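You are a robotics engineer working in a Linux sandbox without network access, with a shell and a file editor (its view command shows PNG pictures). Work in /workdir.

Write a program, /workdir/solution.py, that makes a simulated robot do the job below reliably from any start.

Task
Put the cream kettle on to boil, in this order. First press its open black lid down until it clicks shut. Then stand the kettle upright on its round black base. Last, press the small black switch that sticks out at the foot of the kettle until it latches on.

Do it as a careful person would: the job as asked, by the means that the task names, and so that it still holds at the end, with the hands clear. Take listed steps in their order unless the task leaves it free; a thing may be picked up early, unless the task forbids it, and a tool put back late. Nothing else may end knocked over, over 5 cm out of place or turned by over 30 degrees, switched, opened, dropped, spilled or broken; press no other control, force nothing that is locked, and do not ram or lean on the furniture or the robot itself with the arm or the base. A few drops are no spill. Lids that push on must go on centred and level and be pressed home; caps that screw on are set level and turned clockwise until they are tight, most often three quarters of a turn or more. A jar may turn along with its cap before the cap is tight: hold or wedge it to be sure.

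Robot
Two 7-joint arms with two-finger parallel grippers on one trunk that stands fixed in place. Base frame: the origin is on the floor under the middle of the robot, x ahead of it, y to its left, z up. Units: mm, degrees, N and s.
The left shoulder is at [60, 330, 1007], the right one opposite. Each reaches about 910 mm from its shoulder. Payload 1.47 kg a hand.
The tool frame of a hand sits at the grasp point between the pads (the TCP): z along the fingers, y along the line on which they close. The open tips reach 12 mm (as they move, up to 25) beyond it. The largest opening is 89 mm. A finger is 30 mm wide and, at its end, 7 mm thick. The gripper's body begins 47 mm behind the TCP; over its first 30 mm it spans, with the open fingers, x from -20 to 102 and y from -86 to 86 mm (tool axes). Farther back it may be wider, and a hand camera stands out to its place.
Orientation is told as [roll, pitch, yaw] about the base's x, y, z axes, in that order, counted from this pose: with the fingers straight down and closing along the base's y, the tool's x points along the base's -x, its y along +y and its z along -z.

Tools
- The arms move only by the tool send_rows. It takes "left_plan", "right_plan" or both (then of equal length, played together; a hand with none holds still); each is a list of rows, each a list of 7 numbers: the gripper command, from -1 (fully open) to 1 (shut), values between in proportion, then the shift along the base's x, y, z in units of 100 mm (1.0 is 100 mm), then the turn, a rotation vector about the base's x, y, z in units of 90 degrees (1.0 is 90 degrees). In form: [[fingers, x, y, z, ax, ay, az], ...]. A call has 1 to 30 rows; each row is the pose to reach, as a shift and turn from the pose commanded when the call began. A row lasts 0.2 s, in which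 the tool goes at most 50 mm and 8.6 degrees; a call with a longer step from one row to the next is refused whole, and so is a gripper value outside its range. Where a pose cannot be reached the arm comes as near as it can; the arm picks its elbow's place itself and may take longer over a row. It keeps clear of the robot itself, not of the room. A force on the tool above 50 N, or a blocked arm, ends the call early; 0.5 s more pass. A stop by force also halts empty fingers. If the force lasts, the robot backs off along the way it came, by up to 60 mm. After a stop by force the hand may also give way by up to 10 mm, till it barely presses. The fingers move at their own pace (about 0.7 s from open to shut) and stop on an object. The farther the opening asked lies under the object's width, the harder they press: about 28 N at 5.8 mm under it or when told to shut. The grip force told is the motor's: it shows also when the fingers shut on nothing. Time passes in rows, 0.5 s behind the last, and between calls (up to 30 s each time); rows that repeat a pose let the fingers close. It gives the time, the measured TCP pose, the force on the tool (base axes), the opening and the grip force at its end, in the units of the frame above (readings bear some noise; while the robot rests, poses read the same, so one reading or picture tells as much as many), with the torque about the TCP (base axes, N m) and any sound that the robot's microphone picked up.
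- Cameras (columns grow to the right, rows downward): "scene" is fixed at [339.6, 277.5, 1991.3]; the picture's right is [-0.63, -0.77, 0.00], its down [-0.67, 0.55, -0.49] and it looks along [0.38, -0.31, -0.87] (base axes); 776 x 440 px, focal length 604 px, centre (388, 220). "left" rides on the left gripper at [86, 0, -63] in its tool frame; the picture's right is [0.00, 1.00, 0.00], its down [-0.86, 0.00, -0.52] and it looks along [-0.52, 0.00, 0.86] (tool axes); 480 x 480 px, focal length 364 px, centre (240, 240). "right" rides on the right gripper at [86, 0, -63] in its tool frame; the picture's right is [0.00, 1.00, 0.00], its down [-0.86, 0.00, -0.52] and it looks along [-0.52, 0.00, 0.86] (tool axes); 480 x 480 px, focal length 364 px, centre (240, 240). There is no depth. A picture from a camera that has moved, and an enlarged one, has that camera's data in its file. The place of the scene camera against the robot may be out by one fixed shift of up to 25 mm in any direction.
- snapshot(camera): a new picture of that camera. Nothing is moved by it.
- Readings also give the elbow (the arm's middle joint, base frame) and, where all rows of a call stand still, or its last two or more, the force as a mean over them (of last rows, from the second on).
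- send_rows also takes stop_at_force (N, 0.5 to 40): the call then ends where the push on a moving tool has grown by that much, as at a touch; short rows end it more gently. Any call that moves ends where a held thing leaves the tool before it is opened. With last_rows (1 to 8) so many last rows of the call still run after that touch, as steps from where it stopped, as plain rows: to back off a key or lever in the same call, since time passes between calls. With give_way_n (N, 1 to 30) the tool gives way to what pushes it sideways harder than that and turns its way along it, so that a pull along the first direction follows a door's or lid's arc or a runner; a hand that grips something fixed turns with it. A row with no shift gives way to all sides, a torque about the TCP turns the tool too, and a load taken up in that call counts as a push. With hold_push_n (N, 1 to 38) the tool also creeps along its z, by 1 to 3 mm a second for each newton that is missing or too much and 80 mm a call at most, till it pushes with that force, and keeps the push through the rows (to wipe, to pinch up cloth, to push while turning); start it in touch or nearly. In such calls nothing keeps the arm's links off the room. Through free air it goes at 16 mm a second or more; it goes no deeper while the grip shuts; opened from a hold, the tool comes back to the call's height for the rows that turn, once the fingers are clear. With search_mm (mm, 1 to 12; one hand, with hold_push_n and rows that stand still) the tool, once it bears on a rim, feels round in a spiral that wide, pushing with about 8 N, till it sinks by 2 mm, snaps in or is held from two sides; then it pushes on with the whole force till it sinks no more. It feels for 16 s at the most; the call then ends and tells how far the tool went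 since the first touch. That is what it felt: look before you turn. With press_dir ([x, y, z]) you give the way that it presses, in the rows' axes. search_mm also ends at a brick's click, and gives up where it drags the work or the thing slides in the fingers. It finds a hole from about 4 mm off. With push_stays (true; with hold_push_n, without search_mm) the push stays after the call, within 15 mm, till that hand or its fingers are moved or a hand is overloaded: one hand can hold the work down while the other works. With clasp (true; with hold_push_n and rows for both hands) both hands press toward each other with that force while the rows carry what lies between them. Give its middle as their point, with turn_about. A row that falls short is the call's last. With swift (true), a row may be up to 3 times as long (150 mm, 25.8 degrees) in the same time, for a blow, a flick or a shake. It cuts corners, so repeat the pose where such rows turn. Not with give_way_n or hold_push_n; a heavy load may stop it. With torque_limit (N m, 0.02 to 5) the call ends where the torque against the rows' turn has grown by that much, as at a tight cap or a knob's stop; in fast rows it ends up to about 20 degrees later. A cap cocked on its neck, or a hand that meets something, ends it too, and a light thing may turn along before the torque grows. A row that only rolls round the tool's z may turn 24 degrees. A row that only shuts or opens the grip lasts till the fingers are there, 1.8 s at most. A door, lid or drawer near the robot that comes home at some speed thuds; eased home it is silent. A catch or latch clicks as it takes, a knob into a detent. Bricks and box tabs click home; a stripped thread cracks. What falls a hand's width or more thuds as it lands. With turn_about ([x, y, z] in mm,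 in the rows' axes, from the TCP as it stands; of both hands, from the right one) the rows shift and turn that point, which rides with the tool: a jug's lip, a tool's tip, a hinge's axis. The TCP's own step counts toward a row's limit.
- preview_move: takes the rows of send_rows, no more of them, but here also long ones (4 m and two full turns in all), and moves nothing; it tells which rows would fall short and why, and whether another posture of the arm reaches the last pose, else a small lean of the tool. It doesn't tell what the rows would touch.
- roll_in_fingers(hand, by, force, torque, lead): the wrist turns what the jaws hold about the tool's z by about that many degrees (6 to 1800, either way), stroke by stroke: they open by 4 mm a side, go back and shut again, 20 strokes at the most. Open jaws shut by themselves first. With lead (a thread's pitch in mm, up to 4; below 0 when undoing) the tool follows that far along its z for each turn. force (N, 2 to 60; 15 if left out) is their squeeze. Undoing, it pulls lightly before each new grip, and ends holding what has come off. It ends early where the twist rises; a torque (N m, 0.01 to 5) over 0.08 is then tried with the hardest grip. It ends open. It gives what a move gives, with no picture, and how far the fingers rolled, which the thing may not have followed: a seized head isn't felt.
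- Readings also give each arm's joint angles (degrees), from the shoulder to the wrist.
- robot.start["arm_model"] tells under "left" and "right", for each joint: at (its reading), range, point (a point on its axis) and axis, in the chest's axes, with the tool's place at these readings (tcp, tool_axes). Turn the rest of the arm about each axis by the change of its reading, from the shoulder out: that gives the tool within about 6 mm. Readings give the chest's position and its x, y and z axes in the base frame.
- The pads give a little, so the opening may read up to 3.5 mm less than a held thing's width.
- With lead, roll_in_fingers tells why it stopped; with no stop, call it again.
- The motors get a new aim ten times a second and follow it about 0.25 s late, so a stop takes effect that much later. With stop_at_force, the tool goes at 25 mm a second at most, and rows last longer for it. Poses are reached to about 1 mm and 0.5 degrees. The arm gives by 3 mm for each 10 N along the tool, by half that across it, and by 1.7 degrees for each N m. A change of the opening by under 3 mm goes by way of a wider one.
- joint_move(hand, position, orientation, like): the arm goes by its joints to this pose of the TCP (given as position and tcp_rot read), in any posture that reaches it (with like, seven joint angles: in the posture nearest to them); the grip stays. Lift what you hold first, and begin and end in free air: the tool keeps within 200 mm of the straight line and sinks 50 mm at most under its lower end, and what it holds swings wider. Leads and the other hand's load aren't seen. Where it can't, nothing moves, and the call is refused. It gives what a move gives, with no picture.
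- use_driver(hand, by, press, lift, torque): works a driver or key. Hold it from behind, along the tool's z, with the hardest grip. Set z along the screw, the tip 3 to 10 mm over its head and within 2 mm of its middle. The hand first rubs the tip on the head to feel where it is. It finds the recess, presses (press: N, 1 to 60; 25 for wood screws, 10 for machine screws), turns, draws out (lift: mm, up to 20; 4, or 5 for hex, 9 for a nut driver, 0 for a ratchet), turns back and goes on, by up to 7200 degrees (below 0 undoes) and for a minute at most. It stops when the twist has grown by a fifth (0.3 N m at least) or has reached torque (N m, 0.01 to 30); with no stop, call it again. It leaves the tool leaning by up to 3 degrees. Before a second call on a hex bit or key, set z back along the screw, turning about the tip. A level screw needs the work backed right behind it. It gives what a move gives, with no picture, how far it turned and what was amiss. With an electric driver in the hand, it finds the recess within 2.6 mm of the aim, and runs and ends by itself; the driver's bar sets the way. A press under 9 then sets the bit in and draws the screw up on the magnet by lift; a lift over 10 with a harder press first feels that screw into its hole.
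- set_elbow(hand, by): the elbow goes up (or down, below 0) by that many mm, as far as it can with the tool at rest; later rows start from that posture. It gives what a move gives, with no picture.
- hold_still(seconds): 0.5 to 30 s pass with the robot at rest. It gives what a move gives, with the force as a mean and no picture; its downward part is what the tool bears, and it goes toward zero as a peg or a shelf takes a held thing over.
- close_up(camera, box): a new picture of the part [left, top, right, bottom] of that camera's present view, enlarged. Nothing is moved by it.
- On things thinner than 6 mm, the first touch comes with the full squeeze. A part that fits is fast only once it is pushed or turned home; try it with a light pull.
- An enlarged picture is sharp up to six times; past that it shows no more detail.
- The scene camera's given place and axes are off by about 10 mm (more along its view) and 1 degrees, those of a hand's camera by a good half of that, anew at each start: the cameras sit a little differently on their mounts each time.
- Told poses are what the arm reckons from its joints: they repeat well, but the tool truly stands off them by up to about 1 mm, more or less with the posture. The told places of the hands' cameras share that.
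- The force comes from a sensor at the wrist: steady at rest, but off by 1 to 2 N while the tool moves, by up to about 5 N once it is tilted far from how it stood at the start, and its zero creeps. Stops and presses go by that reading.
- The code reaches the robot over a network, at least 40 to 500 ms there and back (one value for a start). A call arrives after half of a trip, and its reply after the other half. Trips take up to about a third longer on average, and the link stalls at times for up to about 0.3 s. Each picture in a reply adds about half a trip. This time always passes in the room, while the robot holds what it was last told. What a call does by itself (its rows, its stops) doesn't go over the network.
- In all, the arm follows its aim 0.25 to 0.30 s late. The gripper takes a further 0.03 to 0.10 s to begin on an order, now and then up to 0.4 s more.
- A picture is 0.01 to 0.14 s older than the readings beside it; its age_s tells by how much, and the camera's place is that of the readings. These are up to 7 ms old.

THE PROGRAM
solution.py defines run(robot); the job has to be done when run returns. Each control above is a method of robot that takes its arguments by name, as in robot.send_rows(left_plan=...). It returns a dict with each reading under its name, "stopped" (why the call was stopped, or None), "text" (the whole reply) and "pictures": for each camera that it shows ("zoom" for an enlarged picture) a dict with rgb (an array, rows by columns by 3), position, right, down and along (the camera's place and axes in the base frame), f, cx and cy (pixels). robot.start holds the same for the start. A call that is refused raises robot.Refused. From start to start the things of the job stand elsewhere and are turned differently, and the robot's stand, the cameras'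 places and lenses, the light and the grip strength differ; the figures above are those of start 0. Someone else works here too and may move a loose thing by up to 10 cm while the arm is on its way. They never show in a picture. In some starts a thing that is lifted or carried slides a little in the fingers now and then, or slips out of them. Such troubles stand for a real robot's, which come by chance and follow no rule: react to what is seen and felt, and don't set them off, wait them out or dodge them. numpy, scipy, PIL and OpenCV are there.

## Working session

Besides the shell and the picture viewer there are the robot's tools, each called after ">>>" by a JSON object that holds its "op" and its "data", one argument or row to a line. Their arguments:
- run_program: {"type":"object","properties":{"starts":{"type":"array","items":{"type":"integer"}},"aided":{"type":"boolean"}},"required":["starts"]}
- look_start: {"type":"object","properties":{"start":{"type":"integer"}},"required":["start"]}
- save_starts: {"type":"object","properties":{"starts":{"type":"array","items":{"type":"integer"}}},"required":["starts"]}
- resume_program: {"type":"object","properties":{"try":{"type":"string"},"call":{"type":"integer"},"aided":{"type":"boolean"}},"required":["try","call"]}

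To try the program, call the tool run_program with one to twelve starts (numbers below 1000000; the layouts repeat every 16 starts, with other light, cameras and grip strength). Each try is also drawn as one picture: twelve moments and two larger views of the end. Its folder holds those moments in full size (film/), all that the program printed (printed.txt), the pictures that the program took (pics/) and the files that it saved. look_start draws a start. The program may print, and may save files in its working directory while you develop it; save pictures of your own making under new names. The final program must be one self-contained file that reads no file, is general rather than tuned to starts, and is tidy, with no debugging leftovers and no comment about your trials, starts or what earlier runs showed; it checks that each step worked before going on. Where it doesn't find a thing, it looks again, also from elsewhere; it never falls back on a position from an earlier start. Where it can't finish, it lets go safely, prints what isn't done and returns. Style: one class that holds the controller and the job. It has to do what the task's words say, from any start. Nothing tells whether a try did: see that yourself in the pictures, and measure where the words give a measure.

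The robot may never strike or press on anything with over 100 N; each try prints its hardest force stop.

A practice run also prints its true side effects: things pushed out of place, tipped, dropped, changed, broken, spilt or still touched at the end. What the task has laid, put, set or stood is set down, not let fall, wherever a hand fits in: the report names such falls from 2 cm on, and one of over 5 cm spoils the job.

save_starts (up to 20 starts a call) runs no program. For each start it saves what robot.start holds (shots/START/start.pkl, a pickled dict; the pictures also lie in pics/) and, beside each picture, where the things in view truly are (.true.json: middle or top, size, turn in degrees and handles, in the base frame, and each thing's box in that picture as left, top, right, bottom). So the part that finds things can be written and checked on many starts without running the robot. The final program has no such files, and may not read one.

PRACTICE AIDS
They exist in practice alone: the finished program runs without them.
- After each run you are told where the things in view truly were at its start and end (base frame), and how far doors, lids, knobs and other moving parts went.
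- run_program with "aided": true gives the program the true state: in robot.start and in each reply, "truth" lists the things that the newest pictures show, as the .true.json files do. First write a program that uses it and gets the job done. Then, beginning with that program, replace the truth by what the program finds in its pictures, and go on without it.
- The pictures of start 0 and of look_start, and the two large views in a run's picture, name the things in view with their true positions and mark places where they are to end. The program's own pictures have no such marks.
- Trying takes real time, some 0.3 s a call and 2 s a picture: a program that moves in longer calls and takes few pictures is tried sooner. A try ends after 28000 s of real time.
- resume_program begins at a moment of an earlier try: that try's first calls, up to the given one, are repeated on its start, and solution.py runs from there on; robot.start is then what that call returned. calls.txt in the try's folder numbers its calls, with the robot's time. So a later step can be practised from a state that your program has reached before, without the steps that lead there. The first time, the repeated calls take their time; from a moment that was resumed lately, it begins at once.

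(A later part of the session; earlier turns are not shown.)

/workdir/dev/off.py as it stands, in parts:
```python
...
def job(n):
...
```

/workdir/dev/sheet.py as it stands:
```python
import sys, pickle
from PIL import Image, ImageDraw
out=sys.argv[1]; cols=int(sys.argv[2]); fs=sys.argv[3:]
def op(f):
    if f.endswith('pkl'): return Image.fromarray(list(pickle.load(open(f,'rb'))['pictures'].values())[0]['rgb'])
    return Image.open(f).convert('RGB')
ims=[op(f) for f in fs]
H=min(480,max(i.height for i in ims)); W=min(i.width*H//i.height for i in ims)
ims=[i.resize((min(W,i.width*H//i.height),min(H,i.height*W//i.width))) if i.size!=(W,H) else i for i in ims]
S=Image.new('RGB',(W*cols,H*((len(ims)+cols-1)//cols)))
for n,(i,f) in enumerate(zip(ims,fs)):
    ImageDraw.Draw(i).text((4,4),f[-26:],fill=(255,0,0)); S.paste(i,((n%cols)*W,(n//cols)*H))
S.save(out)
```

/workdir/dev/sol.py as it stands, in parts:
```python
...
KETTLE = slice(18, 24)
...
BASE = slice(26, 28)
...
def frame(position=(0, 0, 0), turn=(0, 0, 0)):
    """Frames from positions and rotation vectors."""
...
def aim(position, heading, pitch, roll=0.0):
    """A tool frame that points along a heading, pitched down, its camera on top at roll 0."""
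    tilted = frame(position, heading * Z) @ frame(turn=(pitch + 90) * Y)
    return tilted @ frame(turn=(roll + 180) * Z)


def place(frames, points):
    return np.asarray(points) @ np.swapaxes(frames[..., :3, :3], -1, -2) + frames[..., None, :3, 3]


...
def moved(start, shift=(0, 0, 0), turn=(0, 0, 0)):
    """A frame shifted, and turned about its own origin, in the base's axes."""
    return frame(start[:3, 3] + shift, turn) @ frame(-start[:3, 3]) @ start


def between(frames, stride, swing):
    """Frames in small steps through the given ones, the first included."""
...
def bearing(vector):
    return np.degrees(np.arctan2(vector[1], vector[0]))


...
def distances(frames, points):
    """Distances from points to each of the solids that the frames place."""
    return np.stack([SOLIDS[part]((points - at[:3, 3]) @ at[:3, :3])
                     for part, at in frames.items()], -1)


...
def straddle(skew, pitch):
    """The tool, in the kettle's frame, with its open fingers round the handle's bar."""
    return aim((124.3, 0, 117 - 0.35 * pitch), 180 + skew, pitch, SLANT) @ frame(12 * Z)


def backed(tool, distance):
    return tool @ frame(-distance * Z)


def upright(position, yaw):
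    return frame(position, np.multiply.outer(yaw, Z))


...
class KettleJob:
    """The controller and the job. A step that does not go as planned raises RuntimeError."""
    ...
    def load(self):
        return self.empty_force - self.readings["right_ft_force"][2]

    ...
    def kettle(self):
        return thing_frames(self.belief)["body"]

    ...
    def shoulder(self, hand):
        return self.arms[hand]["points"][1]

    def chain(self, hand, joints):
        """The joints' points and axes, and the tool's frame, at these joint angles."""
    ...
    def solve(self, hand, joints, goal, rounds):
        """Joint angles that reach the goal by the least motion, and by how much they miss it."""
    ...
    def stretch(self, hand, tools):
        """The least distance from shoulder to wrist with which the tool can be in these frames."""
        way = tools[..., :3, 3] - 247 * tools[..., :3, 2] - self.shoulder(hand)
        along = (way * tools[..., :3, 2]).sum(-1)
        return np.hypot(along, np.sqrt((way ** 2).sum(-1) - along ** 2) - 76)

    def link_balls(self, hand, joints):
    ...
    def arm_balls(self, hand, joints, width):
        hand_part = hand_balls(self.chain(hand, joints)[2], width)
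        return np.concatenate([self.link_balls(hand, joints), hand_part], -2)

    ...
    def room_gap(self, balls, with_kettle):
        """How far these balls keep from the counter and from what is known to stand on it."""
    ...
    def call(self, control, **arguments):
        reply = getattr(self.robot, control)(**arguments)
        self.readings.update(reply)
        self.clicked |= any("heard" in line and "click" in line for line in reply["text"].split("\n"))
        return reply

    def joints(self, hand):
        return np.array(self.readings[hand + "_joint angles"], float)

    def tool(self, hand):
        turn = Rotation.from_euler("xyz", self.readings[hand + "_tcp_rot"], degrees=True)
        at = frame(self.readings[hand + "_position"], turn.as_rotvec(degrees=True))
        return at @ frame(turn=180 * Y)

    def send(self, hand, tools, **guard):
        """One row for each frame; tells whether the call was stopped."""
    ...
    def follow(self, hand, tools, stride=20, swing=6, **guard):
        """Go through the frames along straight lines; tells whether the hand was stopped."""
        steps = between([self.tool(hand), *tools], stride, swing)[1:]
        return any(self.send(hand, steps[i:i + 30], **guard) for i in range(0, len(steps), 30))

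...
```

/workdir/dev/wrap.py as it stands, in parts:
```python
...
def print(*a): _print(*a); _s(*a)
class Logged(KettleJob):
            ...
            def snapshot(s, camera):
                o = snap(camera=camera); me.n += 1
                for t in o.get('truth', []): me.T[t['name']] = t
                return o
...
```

```bash
cd /workdir/dev && cat > t3.py <<'E'
from off import *
np.set_printoptions(precision=1,suppress=True,linewidth=200)
j=job(7)
def torque(q,kettle):
    p,a,t=j.chain('right',q)
    pts=[(p[...,3,:],3.6),(p[...,5,:],1.9),(t[...,:3,3]-167*t[...,:3,2],2.45),(kettle,1.41)]
    out=[]
    for i in (1,2,3):
        out.append(sum((m*(1 if (i<3 or k) else 0)*9.81e-3*(np.cross(x-p[...,i,:],-Z)*a[...,i,:]).sum(-1)) for k,(x,m) in enumerate(pts)))
    return np.stack(out,-1)
if __name__=='__main__':
  for q in ([42.8, 48.9, -45.8, 68.2, -61.9, 18.9, 140.1],[30.8, 53.5, -41.5, 58.8, -58.0, 12.0, 133.7],[27.4, 55.2, -39.7, 55.4, -56.5, 10.4, 131.3],[23.5, 57.0, -36.3, 51.2, -54.1, 10.2, 126.7],[19.6, 59.5, -32.8, 46.5, -51.6, 10.0, 122.0],[15.6, 64.2, -28.9, 41.3, -48.4, 9.5, 117.2]):
    q=np.array(q); t=j.chain('right',q)[2]; k=(t@inv(moved(straddle(-68,17),12*Z)))
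    print(t[:3,3],k[:3,3],torque(q,place(k,[(5,0,80)])[0]),j.stretch('right',t))
  for n in range(16):
    jj=job(n); print(n,jj.belief[BASE],round(norm(jj.belief[BASE]-(60,-330))),jj.mug[:2,3] if jj.mug is not None else None,jj.belief[KETTLE][[0,1,5]])
E
python t3.py
```

```text
[ 863.9 -161.9 1088.8] [944.6 -72.3 969.4] [44.9 13.7 22.6] 586.4610614456069
[ 903.5 -210.6 1088.7] [ 979.8 -116.7  969.6] [48.3 11.2 22.6] 606.8204558579017
[ 913.7 -219.8 1088.4] [ 988.4 -124.2  969.7] [49.3 10.1 22.7] 613.3018639257552
[ 923.9 -228.8 1088.6] [ 996.8 -132.3  969.5] [50.4  8.6 23.1] 620.9974964522432
[ 934.  -237.9 1084.9] [1005.  -140.3  965.5] [51.4  7.  23.5] 628.4031067222176
[ 945.4 -246.4 1054.4] [1010.9 -146.   934.2] [52.5  5.3 23.9] 635.2104010765024
0 [ 895. -200.] 845 None [703.5 164.5 -54. ]
1 [ 906. -296.] 847 None [ 675.2  233.1 -130. ]
2 [ 967. -152.] 924 None [ 724.3    9.3 -135. ]
3 [ 886. -273.] 828 None [739.3  98.7 174. ]
4 [ 942. -200.] 892 None [759.7 249.8 -26. ]
5 [ 967. -152.] 924 None [661.2 -45.4 172. ]
6 [886. -50.] 872 None [ 737.6  232.8 -160. ]
7 [ 978. -132.] 939 None [ 790.5  119.5 -144. ]
8 [ 908. -225.] 854 None [632.8 119.  -59. ]
9 [ 851. -160.] 809 None [ 765.2  149.  -121. ]
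10 [ 911. -204.] 860 None [ 721.2  162.  -121. ]
11 [ 967. -100.] 936 None [ 766.2  120.8 -158. ]
12 [ 967. -202.] 916 None [636.2  64.2 -68. ]
13 [978. -49.] 960 None [ 628.5  151.8 -102. ]
14 [ 903. -108.] 872 None [649.2 227.8 -28. ]
15 [ 967. -102.] 935 None [ 638.3  182.3 -174. ]
```

```bash
cd /workdir/dev && cat > t4.py <<'E'
from t3 import *
rng=np.random.default_rng(0)
j.mug=upright((597,-288,910),70)
for base in ((978,-49),(978,-132)):
  base=np.array([*base,910.]); line=bearing(base-j.shoulder('right')); print(base,line)
  for skew,pitch in product((-82,-68,-55),(17,29)):
    s=f'{skew} {pitch}'
    for off in (-42,-28,-14,0):
        k=upright(base+36*Z,line+off-180-skew); g=k@moved(straddle(skew,pitch),12*Z)
        seeds=rng.uniform((-70,-90,-170,30,-170,0,-170),(120,90,170,140,170,80,170),(300,7))
        q,miss=j.solve('right',seeds,g,40); q=q[miss<1]
        if not len(q): s+=' |  none'; continue
        tq=np.abs(torque(q,place(k,[(5,0,80)])[0])); gap=j.room_gap(j.link_balls('right',q),False)
        c=tq[:,0]+100*(gap<25); i=c.argmin()
        s+=f' | {off} str {j.stretch("right",g):.0f} {tq[i]} max {tq[:,0].max():.0f} gap {gap[i]:.0f}'
    print(s)
E
python t4.py
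```

```text
[978. -49. 910.] 17.018892928452278
-82 17 |  none |  none |  none |  none
-82 29 |  none |  none |  none |  none
-68 17 | -42 str 638 [49.5 18.2  6.6] max 53 gap 100 | -28 str 632 [48.8 19.3  4.3] max 53 gap 43 |  none |  none
-68 29 |  none | -28 str 647 [52.  11.5  6.6] max 53 gap 43 |  none |  none
-55 17 | -42 str 632 [47.9 20.6  7.9] max 53 gap 119 | -28 str 617 [46.3 22.2  5.3] max 52 gap 50 | -14 str 627 [47.5 21.4  3.8] max 52 gap 30 |  none
-55 29 | -42 str 648 [51.3 12.9 11.5] max 53 gap 121 | -28 str 632 [48.8 18.6  8. ] max 53 gap 99 | -14 str 638 [49.8 17.   5.9] max 53 gap 56 |  none
[ 978. -132.  910.] 12.17132490683682
-82 17 | -42 str 632 [48.4 19.3  7.5] max 53 gap 55 | -28 str 635 [48.7 19.2  1.1] max 53 gap 34 |  none |  none
-82 29 | -42 str 648 [51.8 10.5 13. ] max 53 gap 86 |  none |  none |  none
-68 17 | -42 str 618 [45.6 22.9  7.6] max 52 gap 71 | -28 str 612 [45.  23.2  6. ] max 52 gap 45 | -14 str 628 [47.4 21.2  2.5] max 52 gap 26 |  none
-68 29 | -42 str 634 [47.9 19.4  7.8] max 53 gap 96 | -28 str 626 [47.4 20.1  3.8] max 52 gap 69 | -14 str 639 [49.7 17.1  1.2] max 52 gap 45 |  none
-55 17 | -42 str 611 [44.1 24.3  8.3] max 52 gap 84 | -28 str 596 [42.9 25.1  5.4] max 50 gap 49 | -14 str 606 [43.7 25.2  4. ] max 50 gap 28 | 0 str 630 [49.  18.2  1.8] max 52 gap 29
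-55 29 | -42 str 627 [46.3 21.3  8.9] max 52 gap 112 | -28 str 611 [45.1 22.6  4.5] max 51 gap 76 | -14 str 618 [45.7 22.6  4.2] max 51 gap 60 | 0 str 641 [50.1 16.4  1. ] max 52 gap 39
```

```bash
cd /workdir/runs && grep -h "^jm" 013_start{18,20,21,22,24}/log.txt | sed 's/\. / /g; s/\.\]/]/g; s/ \[\]$//' | cut -c1-170; python - <<'E'
import pickle
s=pickle.load(open('/workdir/shots/0/start.pkl','rb'))
print(s['arm_model']['right']['range'], s['arm_model']['left']['range'])
E
```

```text
jm 2 l off 24 elbow 66 from [30 -25 -4 92 14 95 -113] want [24 -37 -12 111 27 68 -85] got [-0 -35 0 109 41 76 -95]
jm 3 l off 158 elbow 180 from [-0 -35 0 109 41 76 -95] want [17 -48 -19 129 40 42 -58] got [-30 -14 -4 100 -111 -73 100]
jm 5 r off 28 elbow 84 from [37 -30 -5 98 10 92 -105] want [21 -40 -2 116 25 61 -74] got [-7 -41 11 114 44 70 -86]
jm 6 r off 159 elbow 141 from [-7 -41 11 114 44 70 -86] want [6 -48 1 134 40 31 -42] got [-30 -27 7 106 -118 -57 117]
jm 13 l off 42 elbow 130 from [60 -55 -45 106 -37 16 -8] want [91 -69 -59 108 -14 47 -42] got [75 -45 -63 107 28 50 -71]
jm 2 l off 29 elbow 88 from [44 -34 -14 99 8 95 -110] want [34 -42 -18 114 21 67 -81] got [5 -38 -4 113 39 76 -94]
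jm 3 l off 54 elbow 185 from [5 -38 -4 113 39 76 -94] want [23 -50 -22 130 33 39 -53] got [-31 -42 4 126 71 68 -75]
jm 5 r off 185 elbow 169 from [28 -17 6 85 13 91 -102] want [17 -33 3 110 27 61 -72] got [-1 0 18 61 -156 -76 113]
jm 6 r off 160 elbow 139 from [-1 0 18 61 -156 -76 113] want [6 -48 1 134 40 30 -42] got [-28 -26 6 106 -119 -56 118]
jm 11 r off 15 elbow 4 from [-32 -12 24 103 -95 -39 85] want [-40 2 45 102 -70 -22 50] got [-25 2 30 102 -70 -23 51]
jm 45 l off 9 elbow 37 from [-96 41 100 112 43 44 -43] want [-114 57 117 103 17 66 -67] got [-119 50 116 103 26 68 -73]
jm 97 l off 9 elbow 27 from [-118 50 115 103 26 69 -73] want [-89 47 101 91 20 56 -65] got [-90 41 97 90 28 59 -70]
jm 2 l off 53 elbow 137 from [30 -23 -5 87 14 98 -113] want [24 -36 -12 108 27 70 -85] got [-29 -36 14 105 55 89 -103]
jm 3 l off 158 elbow 182 from [-29 -36 14 105 55 89 -103] want [17 -48 -19 129 40 42 -58] got [-32 -14 -2 100 -110 -74 100]
jm 5 r off 27 elbow 82 from [35 -29 -4 97 11 91 -106] want [20 -39 -2 116 26 61 -74] got [-7 -40 12 114 44 70 -86]
jm 6 r off 159 elbow 140 from [-7 -40 12 114 44 70 -86] want [6 -48 1 134 40 31 -42] got [-30 -27 7 106 -118 -56 117]
jm 13 r off 63 elbow 228 from [57 -64 -39 108 -40 28 -4] want [88 -78 -54 107 -17 58 -42] got [56 -33 -64 105 46 71 -84]
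jm 30 l off 35 elbow 114 from [-91 53 120 96 -38 30 0] want [-82 78 126 109 -24 52 -36] got [-96 57 120 110 11 49 -60]
jm 2 l off 64 elbow 176 from [46 -31 -16 90 7 101 -109] want [35 -41 -19 110 20 70 -81] got [-29 -36 11 106 55 93 -105]
jm 3 l off 154 elbow 195 from [-29 -36 11 106 55 93 -105] want [23 -50 -22 130 33 39 -53] got [-31 -14 -3 100 -110 -73 100]
jm 5 r off 177 elbow 168 from [26 -18 6 86 14 91 -103] want [16 -33 4 110 27 60 -73] got [-68 -7 72 64 -143 -78 104]
jm 6 r off 160 elbow 138 from [-68 -7 72 64 -143 -78 104] want [6 -48 1 134 40 31 -42] got [-28 -27 6 106 -119 -56 118]
jm 11 r off 16 elbow 4 from [-33 -11 24 104 -95 -38 85] want [-42 3 46 103 -70 -22 50] got [-26 3 30 103 -71 -22 52]
jm 17 l off 11 elbow 2 from [-26 -7 -12 72 -109 -72 118] want [-17 0 -25 44 -108 -70 136] got [-28 -0 -14 44 -108 -70 136]
jm 18 l off 141 elbow 28 from [-28 -0 -14 44 -108 -70 136] want [-31 7 8 53 -99 -44 116] got [110 -13 -114 50 -126 -36 126]
jm 34 l off 12 elbow 40 from [-80 48 103 100 -58 36 19] want [-94 65 115 104 -42 46 -8] got [-98 57 113 105 -30 42 -16]
jm 35 l off 53 elbow 180 from [-98 57 113 105 -30 42 -16] want [-108 79 126 109 -22 55 -38] got [-131 45 119 108 31 58 -74]
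jm 41 r off 9 elbow 1 from [-18 10 35 86 4 41 -13] want [0 0 0 95 0 35 0] got [-9 -0 9 95 -0 35 0]
jm 44 r off 38 elbow 69 from [69 41 -65 72 18 52 -31] want [105 64 -102 60 31 61 -48] got [105 46 -75 61 -7 57 -32]
jm 126 r off 9 elbow 2 from [-141 -37 147 103 5 -32 56] want [-129 -36 135 102 28 -11 20] got [-129 -36 133 103 19 -11 29]
jm 2 l off 56 elbow 143 from [38 -24 -11 86 12 99 -111] want [27 -36 -15 108 26 71 -85] got [-29 -35 13 104 55 91 -104]
jm 3 l off 158 elbow 181 from [-29 -35 13 104 55 91 -104] want [17 -48 -19 129 40 42 -58] got [-31 -15 -3 101 -110 -73 100]
jm 5 r off 173 elbow 170 from [28 -21 3 89 14 90 -105] want [17 -35 2 112 27 60 -73] got [-63 -9 61 68 -137 -80 100]
jm 6 r off 160 elbow 139 from [-63 -9 61 68 -137 -80 100] want [6 -48 1 134 40 31 -42] got [-29 -27 6 106 -119 -56 118]
jm 13 l off 58 elbow 231 from [51 -61 -42 102 -33 32 -12] want [80 -78 -54 103 -10 68 -48] got [50 -30 -70 100 48 84 -87]
jm 31 r off 8 elbow 1 from [8 12 45 77 13 35 -19] want [24 -1 18 98 42 25 -27] got [16 -1 26 98 43 25 -28]
[[-175.0, 175.0], [-116.0, 118.0], [-175.0, 175.0], [-3.0, 181.0], [-175.0, 175.0], [-95.0, 178.0], [-175.0, 175.0]] [[-175.0, 175.0], [-116.0, 118.0], [-175.0, 175.0], [-3.0, 181.0], [-175.0, 175.0], [-95.0, 178.0], [-175.0, 175.0]]
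```

```bash
cd /workdir/dev && cat > t5.py <<'E'
from off import *
import re
np.set_printoptions(precision=0,suppress=True,linewidth=200)
j=job(2); seen=set()
for f in sorted(glob.glob('../runs/013_start*/log.txt')):
  for l in open(f):
    if not l.startswith('jm'): continue
    h='left' if l.split()[2]=='l' else 'right'; a=[np.array(x.split(),float) for x in re.findall(r'\[([-\d. ]+)\]',l)]
    if int(l.split()[6])<20: continue
    key=(h,tuple(np.round(a[1]/10)))
    if key in seen: continue
    seen.add(key)
    pw,_,t=j.chain(h,a[1]); pg=j.chain(h,a[2])[0]
    print(h[0],'want',a[1],'elbow',pw[3],'wrist',pw[5],'| got',a[2],'elbow',pg[3], 'tool',t[:3,3])
E
python t5.py | sed 's/\.//g; s/  */ /g; s/\[ /[/g'
```

```text
l want [24 -37 -12 111 27 68 -85] elbow [-59 395 1272] wrist [246 338 1436] | got [-0 -35 0 109 41 76 -95] elbow [-65 330 1277] tool [417 184 1320]
l want [17 -48 -19 129 40 42 -58] elbow [-112 400 1240] wrist [219 406 1357] | got [-30 -14 -4 100 -111 -73 100] elbow [41 323 1304] tool [456 309 1323]
r want [21 -40 -2 116 25 61 -74] elbow [-78 -385 1265] wrist [219 -284 1423] | got [-7 -41 11 114 44 70 -86] elbow [-91 -301 1262] tool [400 -137 1312]
r want [6 -48 1 134 40 31 -42] elbow [-122 -348 1242] wrist [212 -308 1343] | got [-30 -27 7 106 -118 -57 117] elbow [-12 -281 1292] tool [459 -239 1313]
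l want [91 -69 -59 108 -14 47 -42] elbow [109 593 1137] wrist [407 493 1294] | got [75 -45 -63 107 28 50 -71] elbow [56 526 1231] tool [569 292 1285]
l want [34 -42 -18 114 21 67 -81] elbow [-63 432 1258] wrist [236 359 1426] | got [5 -38 -4 113 39 76 -94] elbow [-78 346 1270] tool [402 195 1315]
l want [23 -50 -22 130 33 39 -53] elbow [-110 424 1233] wrist [220 410 1351] | got [-31 -42 4 126 71 68 -75] elbow [-73 246 1260] tool [456 311 1321]
r want [17 -33 3 110 27 61 -72] elbow [-52 -361 1281] wrist [245 -251 1433] | got [-1 0 18 61 -156 -76 113] elbow [110 -315 1300] tool [424 -105 1317]
l want [-114 57 117 103 17 66 -67] elbow [8 562 1186] wrist [330 608 1319] | got [-119 50 116 103 26 68 -73] elbow [-1 536 1213] tool [505 421 1289]
l want [-89 47 101 91 20 56 -65] elbow [115 536 1214] wrist [453 538 1311] | got [-90 41 97 90 28 59 -70] elbow [112 517 1232] tool [634 358 1272]
r want [20 -39 -2 116 26 61 -74] elbow [-75 -381 1268] wrist [227 -284 1420] | got [-7 -40 12 114 44 70 -86] elbow [-87 -301 1264] tool [407 -138 1307]
r want [88 -78 -54 107 -17 58 -42] elbow [92 -611 1098] wrist [378 -553 1294] | got [56 -33 -64 105 46 71 -84] elbow [20 -473 1265] tool [527 -343 1291]
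l want [-82 78 126 109 -24 52 -36] elbow [141 602 1098] wrist [409 483 1291] | got [-96 57 120 110 11 49 -60] elbow [81 565 1188] tool [542 261 1292]
l want [35 -41 -19 110 20 70 -81] elbow [-57 433 1261] wrist [235 366 1443] | got [-29 -36 11 106 55 93 -105] elbow [-49 258 1274] tool [400 202 1331]
l want [-31 7 8 53 -99 -44 116] elbow [138 369 1291] wrist [374 473 1530] | got [110 -13 -114 50 -126 -36 126] elbow [134 395 1288] tool [577 317 1566]
l want [-94 65 115 104 -42 46 -8] elbow [89 589 1151] wrist [412 542 1282] | got [-98 57 113 105 -30 42 -16] elbow [75 569 1184] tool [634 422 1228]
l want [-108 79 126 109 -22 55 -38] elbow [13 611 1093] wrist [305 625 1287] | got [-131 45 119 108 31 58 -74] elbow [-30 503 1232] tool [515 474 1284]
r want [105 64 -102 60 31 61 -48] elbow [42 -67 1145] wrist [237 182 1298] | got [105 46 -75 61 -7 57 -32] elbow [52 -104 1201] tool [485 230 1244]
l want [26 -39 -14 113 26 69 -85] elbow [-65 405 1267] wrist [241 349 1429] | got [0 -36 -1 111 41 77 -96] elbow [-70 331 1275] tool [408 191 1310]
l want [-79 -56 46 106 77 65 -41] elbow [54 104 1201] wrist [331 206 1392] | got [-47 -35 42 110 45 40 -28] elbow [-7 207 1269] tool [579 218 1320]
l want [27 -36 -15 108 26 71 -85] elbow [-51 402 1274] wrist [250 350 1446] | got [-29 -35 13 104 55 91 -104] elbow [-45 258 1276] tool [416 191 1327]
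r want [17 -35 2 112 27 60 -73] elbow [-60 -365 1277] wrist [238 -261 1429] | got [-63 -9 61 68 -137 -80 100] elbow [91 -291 1300] tool [422 -117 1318]
l want [80 -78 -54 103 -10 68 -48] elbow [53 613 1098] wrist [340 619 1300] | got [50 -30 -70 100 48 84 -87] elbow [13 462 1270] tool [492 410 1290]
```

```bash
cd /workdir && cat > solution.py <<'E'
def run(robot):
    r=robot.start
    print(r['right_position'],r['right_tcp_rot'],r['right_joint angles'],r['right_elbow'])
    print(r['text'][-900:])
    robot.snapshot(camera='scene'); robot.snapshot(camera='left')
E
grep "^jm" runs/013_start22/log.txt | sed 's/\. / /g; s/\.\]/]/g; s/ \[\]$//' | cut -c1-170 | tail -n +5
```

```text
jm 11 r off 16 elbow 4 from [-33 -11 24 104 -95 -38 85] want [-42 3 46 103 -70 -22 50] got [-26 3 30 103 -71 -22 52]
jm 17 l off 11 elbow 2 from [-26 -7 -12 72 -109 -72 118] want [-17 0 -25 44 -108 -70 136] got [-28 -0 -14 44 -108 -70 136]
jm 18 l off 141 elbow 28 from [-28 -0 -14 44 -108 -70 136] want [-31 7 8 53 -99 -44 116] got [110 -13 -114 50 -126 -36 126]
jm 34 l off 12 elbow 40 from [-80 48 103 100 -58 36 19] want [-94 65 115 104 -42 46 -8] got [-98 57 113 105 -30 42 -16]
jm 35 l off 53 elbow 180 from [-98 57 113 105 -30 42 -16] want [-108 79 126 109 -22 55 -38] got [-131 45 119 108 31 58 -74]
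jm 41 r off 9 elbow 1 from [-18 10 35 86 4 41 -13] want [0 0 0 95 0 35 0] got [-9 -0 9 95 -0 35 0]
jm 44 r off 38 elbow 69 from [69 41 -65 72 18 52 -31] want [105 64 -102 60 31 61 -48] got [105 46 -75 61 -7 57 -32]
jm 126 r off 9 elbow 2 from [-141 -37 147 103 5 -32 56] want [-129 -36 135 102 28 -11 20] got [-129 -36 133 103 19 -11 29]
```

>>> {"op": "resume_program", "data": {
  "try": "013_start22",
  "call": 112
}}

```text
start 22: the program ran to its end; ended at 221 s after 2 calls; force stops 0; side effects: kettle is still touched; picture: runs/015_start22/film.png
truly, at the start (base frame, mm): kettle lid middle [687.0, 214.0, 1166.0], turned to 81.8 degrees (shut 0.0, open 82.0); kettle middle [708.0, 222.0, 1008.0], turned -160.0 degrees; kettle base top [886.0, -50.0, 927.0], turned 12.0 degrees; kettle switch middle [652.0, 304.0, 932.0], turned to 0.0 degrees (shut 0.0, open 14.0)
truly, at the end (base frame, mm): kettle lid middle [887.0, -56.0, 1126.0], turned to -0.0 degrees (shut 0.0, open 82.0); kettle middle [884.0, -82.0, 1025.0], turned -97.0 degrees; kettle switch middle [785.0, -92.0, 948.0], turned to 0.0 degrees (shut 0.0, open 14.0); kettle base middle [886.0, -50.0, 921.0], turned 12.0 degrees; kettle base cord middle [931.0, 54.0, 958.0]; kettle plug middle [1088.0, 60.0, 1060.0], turned -90.0 degrees; mug middle [609.0, -308.0, 957.0], turned 44.0 degrees
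truly, parts that move: kettle lid turns from 0 (shut) to 82 (open) degrees: 81.8 at the start, -0 to 81.8 on the way, -0 at the end; kettle switch turns from 0 (shut) to 14 (open) degrees: 0 at the start, 0 to 0 on the way, 0 at the end; top sink unit drawer slides from 0 (shut) to 475 (open) mm: 0 at the start, 0 to 0 on the way, 0 at the end; second sink unit drawer slides from 0 (shut) to 475 (open) mm: 0 at the start, 0 to 0 on the way, 0 at the end
[890.0, -171.9, 1049.7] [-70.9, 47.5, 109.3] [-156.4, -51.7, 161.9, 72.8, 11.4, -19.3, 45.5] [306.1, -240.0, 1149.2]
3.4]
left_ft_force: [-0.5, -0.4, 0.2]
left_wrist_torque: [0.02, -0.02, 0.07]
left_width: 88.9
left_finger_force: 0.1
left_joint angles: [-125.4, 44.6, 118.6, 108.5, 29.4, 52.0, -71.7]
left_elbow: [-11.0, 510.0, 1233.0]
right_position: [890.0, -171.9, 1049.7]
right_tcp_rot: [-70.9, 47.5, 109.3]
right_ft_force: [0.2, 0.0, -5.9]
right_wrist_torque: [-1.05, -0.05, -0.01]
right_width: 56.6
right_finger_force: 6.2
right_joint angles: [-156.4, -51.7, 161.9, 72.8, 11.4, -19.3, 45.5]
right_elbow: [306.1, -240.0, 1149.2]
right joints allow a turn about the tool's z of: [160.0, -360.0]
the right forearm leant on something, up to 13 N
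chest position: [0.2, -0.1, 1007.1]
chest axes: [[1.0, 0.0, -0.0002], [0.0, 1.0, 0.0], [0.0002, 0.0, 1.0]]
stopped in row 12 (right hand): the force on the tool changed by as much as was asked; the commanded pose now lies on the row's line, as far along as the tool got
```

```bash
cd /workdir/dev && cat > t6.py <<'E'
from off import *
np.set_printoptions(precision=0,suppress=True,linewidth=200)
j=job(6); j.mug=upright((597,-288,910),70); j.found=False
q=np.array([-156.4, -51.7, 161.9, 72.8, 11.4, -19.3, 45.5])
b=j.arm_balls('right',q,56); print(b[:11], distances({'mug':j.mug},b[:11,:3])[:,0]-b[:11,3])
# what the plan predicted
j.belief[KETTLE]=[769.2,205.5,910,0,0,-107.8]; k=j.kettle(); g=straddle(-75,17)
goal=upright(j.base()+17*Z,5-180+75); way=between([moved(k,36*Z),moved(goal,25*Z)],50,12)
path=np.array([backed(k@g,110),k@g,*(way@g),goal@g]); q=np.array([-77.,-86,87,97,63,21,65])
for s in between(path,45,12):
    q,m=j.solve('right',q,s,6); print(s[:3,3],q,j.chain('right',q)[0][3],round(j.room_gap(j.link_balls('right',q),False)))
E
python t6.py | sed 's/\.//g; s/  */ /g; s/\[ /[/g'; ls ../runs/015_start22/pics; python sheet.py /tmp/s.png 2 ../runs/015_start22/pics/*scene.png ../runs/015_start22/pics/*left.png
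```

```text
[[60 -330 1007 62 0]
 [146 -299 1057 62 0]
 [232 -267 1107 62 0]
 [306 -241 1150 62 0]
 [583 -203 1063 52 0]
 [541 -205 1090 52 0]
 [490 -208 1121 47 0]
 [439 -211 1153 47 0]
 [388 -214 1185 50 0]
 [637 -228 1034 47 0]
 [631 -173 1029 47 0]] [429 344 271 224 17 46 97 148 199 -11 4]
[638 92 1050] [-77 -85 87 97 63 21 65] [47 -34 1033] 89
[673 90 1039] [-84 -86 89 91 64 20 65] [81 -34 1030] 77
[708 88 1028] [-91 -87 90 84 63 19 66] [116 -38 1025] 66
[743 87 1018] [-98 -88 90 76 62 20 69] [153 -47 1018] 56
[743 87 1054] [-98 -85 88 75 61 22 67] [155 -49 1035] 92
[754 65 1054] [-100 -83 91 76 64 19 62] [160 -52 1044] 92
[765 43 1055] [-101 -80 95 77 66 15 56] [167 -56 1054] 93
[776 22 1055] [-103 -77 98 78 69 12 49] [176 -62 1066] 95
[787 0 1056] [-106 -74 102 78 72 9 42] [186 -70 1079] 98
[798 -21 1056] [-109 -70 107 77 75 6 33] [197 -80 1093] 95
[809 -43 1057] [-112 -66 113 76 78 3 24] [210 -93 1106] 94
[820 -64 1057] [-117 -63 118 74 83 1 14] [224 -108 1119] 95
[831 -86 1058] [-122 -60 124 72 88 -1 3] [238 -124 1128] 99
[843 -107 1058] [-126 -58 128 69 94 -1 -8] [250 -139 1134] 97
[854 -129 1059] [-130 -58 130 67 100 1 -16] [261 -151 1135] 86
[865 -150 1059] [-133 -58 130 65 104 3 -21] [270 -162 1134] 73
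[876 -171 1060] [-136 -58 130 63 107 6 -24] [279 -172 1133] 61
[876 -171 1035] [-136 -60 131 62 116 5 -32] [283 -171 1124] 55
140_scene.json
140_scene.png
141_left.json
141_left.png
```

```bash
cd /workdir && cat dev/sol.py > solution.py && cat >> solution.py <<'E'

import pickle
def run(robot):
    j = KettleJob(robot); D = []; rng = np.random.default_rng(1)
    def jm(q):
        t = j.chain('right', np.array(q, float))[2]
        a = Rotation.from_matrix((t @ frame(turn=180 * Y))[:3, :3]).as_euler("xyz", degrees=True)
        j.call('joint_move', hand='right', position=t[:3, 3].tolist(), orientation=a.tolist(), like=list(map(float, q)))
        print('jm', np.round(q), j.joints('right').round())
    def go(goal, n=None, tag=''):
        q0, t0, s0 = j.joints('right'), j.tool('right'), j.readings['time']
        steps = between([t0, goal], 11, 2.2)[1:] if n is None else [goal] * n
        j.send('right', steps[:30])
        D.append((tag, q0, t0, np.array(steps[:30]), j.joints('right'), j.tool('right'), j.readings['time'] - s0))
    j.follow('left', [moved(j.tool('left'), (0, 200, 0))])
    A = aim((740, -40, 1190), 0, 17, 42); B = aim((890, -200, 1190), 5, 17, 42); C = aim((920, -245, 1190), -16, 17, 42)
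    seeds = rng.uniform((-170, -90, -170, 30, -170, -60, -170), (170, 90, 170, 140, 170, 80, 170), (400, 7))
    q, miss = j.solve('right', seeds, A, 40); q = q[miss < 1]; el = j.chain('right', q)[0][:, 3]
    for want in ((150, -60, 1080), (200, -140, 1200), (230, -330, 1240), (330, -400, 1150)):
        for sign in (1,):
            ok = (q[:, 5] * sign > 0) & (q[:, 1] > 0) & (np.abs(q[:, 6]) < 150)
            target = q[ok][norm(el[ok] - want, axis=1).argmin()]
            now = j.joints('right')
            for s in (0.34, 0.67, 1): jm(now + s * (target - now))
            go(j.tool('right'), 15, 'still')
            for end in (B, C, A):
                for f in between([j.tool('right'), end], 60, 12)[1:]: go(f, tag='move')
            for by in (-40, 40):
                q0, t0 = j.joints('right'), j.tool('right'); e0 = j.readings['right_elbow']
                r = j.call('set_elbow', hand='right', by=by)
                print('elbow', by, e0, r['right_elbow'], (j.tool('right') - t0)[:3, 3].round(1), r['text'].split('\n')[-1][:80])
    pickle.dump(D, open('D.pkl', 'wb'))
E
```

```text
(no output)
```

>>> {"op": "run_program", "data": {
  "starts": [4],
  "aided": true
}}

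```text
start 4: the program ran to its end; ended at 124 s after 69 calls; force stops 0; side effects: none; picture: runs/016_start4/film.png
truly, at the start (base frame, mm): kettle lid middle [808.0, 227.0, 1166.0], turned to 81.8 degrees (shut 0.0, open 82.0); kettle middle [788.0, 236.0, 1008.0], turned -26.0 degrees; kettle base top [942.0, -200.0, 927.0], turned -22.0 degrees; kettle switch middle [767.0, 139.0, 932.0], turned to 0.0 degrees (shut 0.0, open 14.0)
truly, at the end (base frame, mm): kettle lid middle [808.0, 227.0, 1166.0], turned to 81.8 degrees (shut 0.0, open 82.0); kettle middle [788.0, 236.0, 1008.0], turned -26.0 degrees; kettle base top [942.0, -200.0, 927.0], turned -22.0 degrees; kettle switch middle [767.0, 139.0, 932.0], turned to 0.0 degrees (shut 0.0, open 14.0); kettle base cord middle [987.0, -8.0, 935.0]; kettle plug middle [1088.0, 10.0, 1060.0], turned -90.0 degrees; kettle base middle [942.0, -200.0, 921.0], turned -22.0 degrees; mug middle [600.0, -320.0, 957.0], turned 70.0 degrees; top sink unit drawer middle [725.0, -129.0, 778.0], slid to 0.0 (shut 0.0, open 475.0)
truly, parts that move: kettle lid turns from 0 (shut) to 82 (open) degrees: 81.8 at the start, 81.8 to 81.8 on the way, 81.8 at the end; kettle switch turns from 0 (shut) to 14 (open) degrees: 0 at the start, 0 to 0 on the way, 0 at the end; top sink unit drawer slides from 0 (shut) to 475 (open) mm: 0 at the start, 0 to 0 on the way, 0 at the end; second sink unit drawer slides from 0 (shut) to 475 (open) mm: 0 at the start, 0 to 0 on the way, 0 at the end
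jm [ 53.  22. -29.  71.  29.  89. -79.] [ 50.  21. -25.  72.  28.  89. -78.]
jm [ 68.  47. -64.  79.  57.  59. -25.] [ 67.  45. -61.  79.  53.  57. -23.]
jm [  83.   72. -100.   86.   85.   28.   29.] [ 84.  58. -87.  88.  64.  16.  36.]
elbow -40 [136.9, -86.0, 1158.9] [142.9, -65.0, 1115.1] [ 0.3  1.2 -0.1] chest axes: [[1.0, 0.0, 0.0], [0.0, 1.0, 0.0], [0.0, 0.0, 1.0]]
elbow 40 [142.9, -65.0, 1115.1] [137.9, -79.0, 1147.9] [-0.2  0.1  0. ] chest axes: [[1.0, 0.0, 0.0], [0.0, 1.0, 0.0], [0.0, 0.0, 1.0]]
jm [ 84.  55. -84.  89.  51.  13.  45.] [ 84.  54. -84.  89.  50.  13.  46.]
jm [ 83.  48. -79.  91.  35.   9.  55.] [ 83.  48. -79.  91.  34.   8.  56.]
jm [ 82.  42. -74.  93.  19.   4.  65.] [ 82.  42. -74.  93.  19.   4.  65.]
elbow -40 [139.9, -141.0, 1222.0] [136.1, -105.0, 1186.0] [ 0.3 -0.5  0.3] chest axes: [[1.0, 0.0, 0.0], [0.0, 1.0, 0.0], [0.0, 0.0, 1.0]]
elbow 40 [136.1, -105.0, 1186.0] [140.0, -140.0, 1221.0] [-0.1 -0.5  0. ] chest axes: [[1.0, 0.0, 0.0], [0.0, 1.0, 0.0], [0.0, 0.0, 1.0]]
jm [ 47.  37. -26.  91. -29.  19.  91.] [ 47.  37. -27.  91. -29.  20.  90.]
jm [ 13.  35.  21.  89. -67.  33. 110.] [ 14.  34.  18.  89. -65.  32. 109.]
jm [ -21.   32.   67.   86. -105.   47.  128.] [ -20.   30.   64.   86. -103.   45.  129.]
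elbow -40 [229.9, -336.0, 1252.1] [270.9, -378.0, 1211.9] [-0.4  0.3 -0.3] chest axes: [[1.0, 0.0, 0.0], [0.0, 1.0, 0.0], [0.0, 0.0, 1.0]]
elbow 40 [270.9, -378.0, 1211.9] [237.2, -345.1, 1245.8] [ 0.3 -0.6  0.1] chest axes: [[1.0, 0.0, 0.0], [0.0, 1.0, 0.0], [0.0, 0.0, 1.0]]
jm [ -22.   43.   78.   88. -114.   56.  124.] [ -21.   40.   75.   88. -112.   53.  124.]
jm [ -24.   54.   90.   89. -123.   65.  119.] [ -24.   51.   88.   88. -120.   62.  120.]
jm [ -26.   65.  102.   90. -133.   74.  115.] [ -27.   47.   87.   88. -118.   61.  123.]
elbow -40 [273.0, -380.0, 1208.9] [299.0, -393.9, 1173.0] [ 0.5  0.5 -0.1] chest axes: [[1.0, 0.0, 0.0], [0.0, 1.0, 0.0], [0.0, 0.0, 1.0]]
elbow 40 [299.0, -393.9, 1173.0] [275.2, -382.0, 1205.9] [ 0.2 -1.3  0.3] chest axes: [[1.0, 0.0, 0.0], [0.0, 1.0, 0.0], [0.0, 0.0, 1.0]]
```

```bash
cd /workdir/dev && cat > t7.py <<'E'
from off import *
np.set_printoptions(precision=0,suppress=True,linewidth=200)
j=job(4); D=pickle.load(open('../runs/016_start4/D.pkl','rb'))
for tag,q0,t0,steps,q1,t1,dt in D:
    q=q0.copy(); off=inv(t0)@j.chain('right',q0)[2]
    for s in [*steps[:-1],t1]: q,m=j.solve('right',q,s@off,4)
    print(tag,q0,'->',q1,'res',q1-q,'dz %.0f'%(j.chain('right',q1)[0][3,2]-j.chain('right',q)[0][3,2]))
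E
python t7.py | sed 's/\.//g; s/  */ /g; s/\[ /[/g'
```

```text
still [84 58 -87 88 64 16 36] -> [84 58 -87 88 64 16 36] res [-0 -0 0 0 0 -0 0] dz 0
move [84 58 -87 88 64 16 36] -> [75 53 -78 83 68 12 25] res [-0 -0 0 -0 -1 -0 0] dz 1
move [75 53 -78 83 68 12 25] -> [64 51 -70 76 70 12 18] res [-0 -0 1 0 -1 -0 0] dz 1
move [64 51 -70 76 70 12 18] -> [52 52 -65 67 75 16 11] res [0 1 -1 -0 2 1 -1] dz -2
move [52 52 -65 67 75 16 11] -> [40 55 -60 55 77 20 9] res [-0 -0 1 0 -1 -0 0] dz 1
move [40 55 -60 55 77 20 9] -> [37 64 -72 48 66 22 35] res [-0 -0 0 0 -0 -0 -0] dz 0
move [37 64 -72 48 66 22 35] -> [28 71 -84 32 54 32 63] res [-0 -0 0 -0 -1 -0 0] dz 0
move [28 71 -84 32 54 32 63] -> [46 67 -84 55 61 25 50] res [0 1 -1 -0 2 0 -1] dz -2
move [46 67 -84 55 61 25 50] -> [57 63 -82 68 62 20 42] res [-0 -0 1 0 -1 -0 0] dz 2
move [57 63 -82 68 62 20 42] -> [67 61 -84 76 64 18 38] res [0 1 -1 -0 1 1 -0] dz -3
move [67 61 -84 76 64 18 38] -> [76 59 -84 83 64 16 36] res [-0 -0 0 0 -1 -0 0] dz 2
move [76 59 -84 83 64 16 36] -> [84 58 -86 88 63 15 37] res [-0 -0 0 0 -1 -0 0] dz 1
still [82 42 -74 93 19 4 65] -> [82 42 -74 93 19 4 65] res [0 0 -0 -0 0 -0 0] dz -1
move [82 42 -74 93 19 4 65] -> [69 38 -63 89 18 2 58] res [-0 0 -0 -0 0 0 -0] dz -0
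move [69 38 -63 89 18 2 58] -> [53 36 -49 83 18 -0 52] res [-0 -0 0 0 -0 -0 0] dz 0
move [53 36 -49 83 18 -0 52] -> [36 37 -32 74 18 1 44] res [-0 -0 0 0 -0 -0 -0] dz 0
move [36 37 -32 74 18 1 44] -> [21 42 -18 62 18 4 36] res [0 0 -0 -0 0 0 0] dz -0
move [21 42 -18 62 18 4 36] -> [29 51 -40 54 17 12 56] res [0 -0 0 0 -0 -0 0] dz 1
move [29 51 -40 54 17 12 56] -> [26 61 -54 37 14 24 74] res [-0 -0 0 -0 -0 0 0] dz 0
move [26 61 -54 37 14 24 74] -> [41 52 -56 60 13 14 72] res [-0 -0 0 0 -0 -0 0] dz 0
move [41 52 -56 60 13 14 72] -> [51 46 -59 73 11 10 71] res [-0 0 -0 -0 -0 0 0] dz -0
move [51 46 -59 73 11 10 71] -> [62 43 -64 82 10 7 72] res [0 0 0 0 0 -0 -0] dz -0
move [62 43 -64 82 10 7 72] -> [72 41 -68 89 9 4 72] res [0 0 -0 -0 0 0 -0] dz -0
move [72 41 -68 89 9 4 72] -> [81 40 -73 93 9 5 72] res [-0 0 -0 -0 0 0 -0] dz -0
still [-20 30 64 86 -103 45 129] -> [-20 30 64 86 -103 45 129] res [-0 -0 -0 0 0 -0 0] dz 0
move [-20 30 64 86 -103 45 129] -> [-22 34 62 82 -104 39 124] res [0 -0 -1 -0 0 -0 -0] dz 0
move [-22 34 62 82 -104 39 124] -> [-23 39 60 75 -102 34 117] res [0 -0 -1 0 0 -0 0] dz 1
move [-23 39 60 75 -102 34 117] -> [-23 46 60 67 -99 29 107] res [0 -0 -1 -0 1 -0 -0] dz 1
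move [-23 46 60 67 -99 29 107] -> [-20 54 61 55 -92 27 92] res [0 -0 -1 0 1 -0 0] dz 1
move [-20 54 61 55 -92 27 92] -> [-14 55 55 47 -96 34 100] res [0 -0 -1 0 0 -0 0] dz 1
move [-14 55 55 47 -96 34 100] -> [-2 62 51 29 -98 44 99] res [0 -0 -0 -0 0 -0 -0] dz -0
move [-2 62 51 29 -98 44 99] -> [-12 50 53 54 -103 44 113] res [-1 1 3 0 -2 1 -0] dz -3
move [-12 50 53 54 -103 44 113] -> [-15 43 54 66 -102 44 118] res [0 -0 -1 0 0 -0 0] dz 1
move [-15 43 54 66 -102 44 118] -> [-17 37 55 75 -102 43 124] res [1 -0 -1 -0 1 -0 -0] dz 1
move [-17 37 55 75 -102 43 124] -> [-18 33 59 82 -102 44 127] res [-1 1 2 0 -1 1 -0] dz -2
move [-18 33 59 82 -102 44 127] -> [-18 29 60 86 -101 43 129] res [0 -0 -1 0 0 -0 0] dz 1
still [-27 47 87 88 -118 61 123] -> [-27 47 87 88 -118 61 123] res [0 0 0 -0 0 0 -0] dz -0
move [-27 47 87 88 -118 61 123] -> [-29 50 85 83 -118 54 118] res [-0 -1 -1 0 0 -1 0] dz 2
move [-29 50 85 83 -118 54 118] -> [-30 54 84 77 -117 47 112] res [0 -1 -1 -0 1 -0 0] dz 2
move [-30 54 84 77 -117 47 112] -> [-28 59 84 68 -116 42 103] res [0 1 1 -0 -1 1 -0] dz -2
move [-28 59 84 68 -116 42 103] -> [-25 65 84 56 -111 37 89] res [0 -0 -1 0 1 -0 0] dz 1
move [-25 65 84 56 -111 37 89] -> [-18 63 79 48 -116 44 97] res [-0 -0 -1 0 1 -0 0] dz 1
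move [-18 63 79 48 -116 44 97] -> [-6 66 74 31 -119 50 98] res [-0 -0 -1 0 1 -0 0] dz 0
move [-6 66 74 31 -119 50 98] -> [-18 59 77 55 -120 54 109] res [-0 1 2 0 -2 1 -0] dz -3
move [-18 59 77 55 -120 54 109] -> [-23 54 78 68 -119 55 115] res [0 -1 -1 -0 1 -0 0] dz 2
move [-23 54 78 68 -119 55 115] -> [-25 51 81 76 -118 57 118] res [-0 1 1 0 -1 1 -0] dz -2
move [-25 51 81 76 -118 57 118] -> [-26 49 84 83 -118 59 121] res [-0 0 1 0 -1 0 -0] dz -1
move [-26 49 84 83 -118 59 121] -> [-27 46 86 88 -117 59 123] res [0 -1 -1 -0 1 -1 0] dz 2
```

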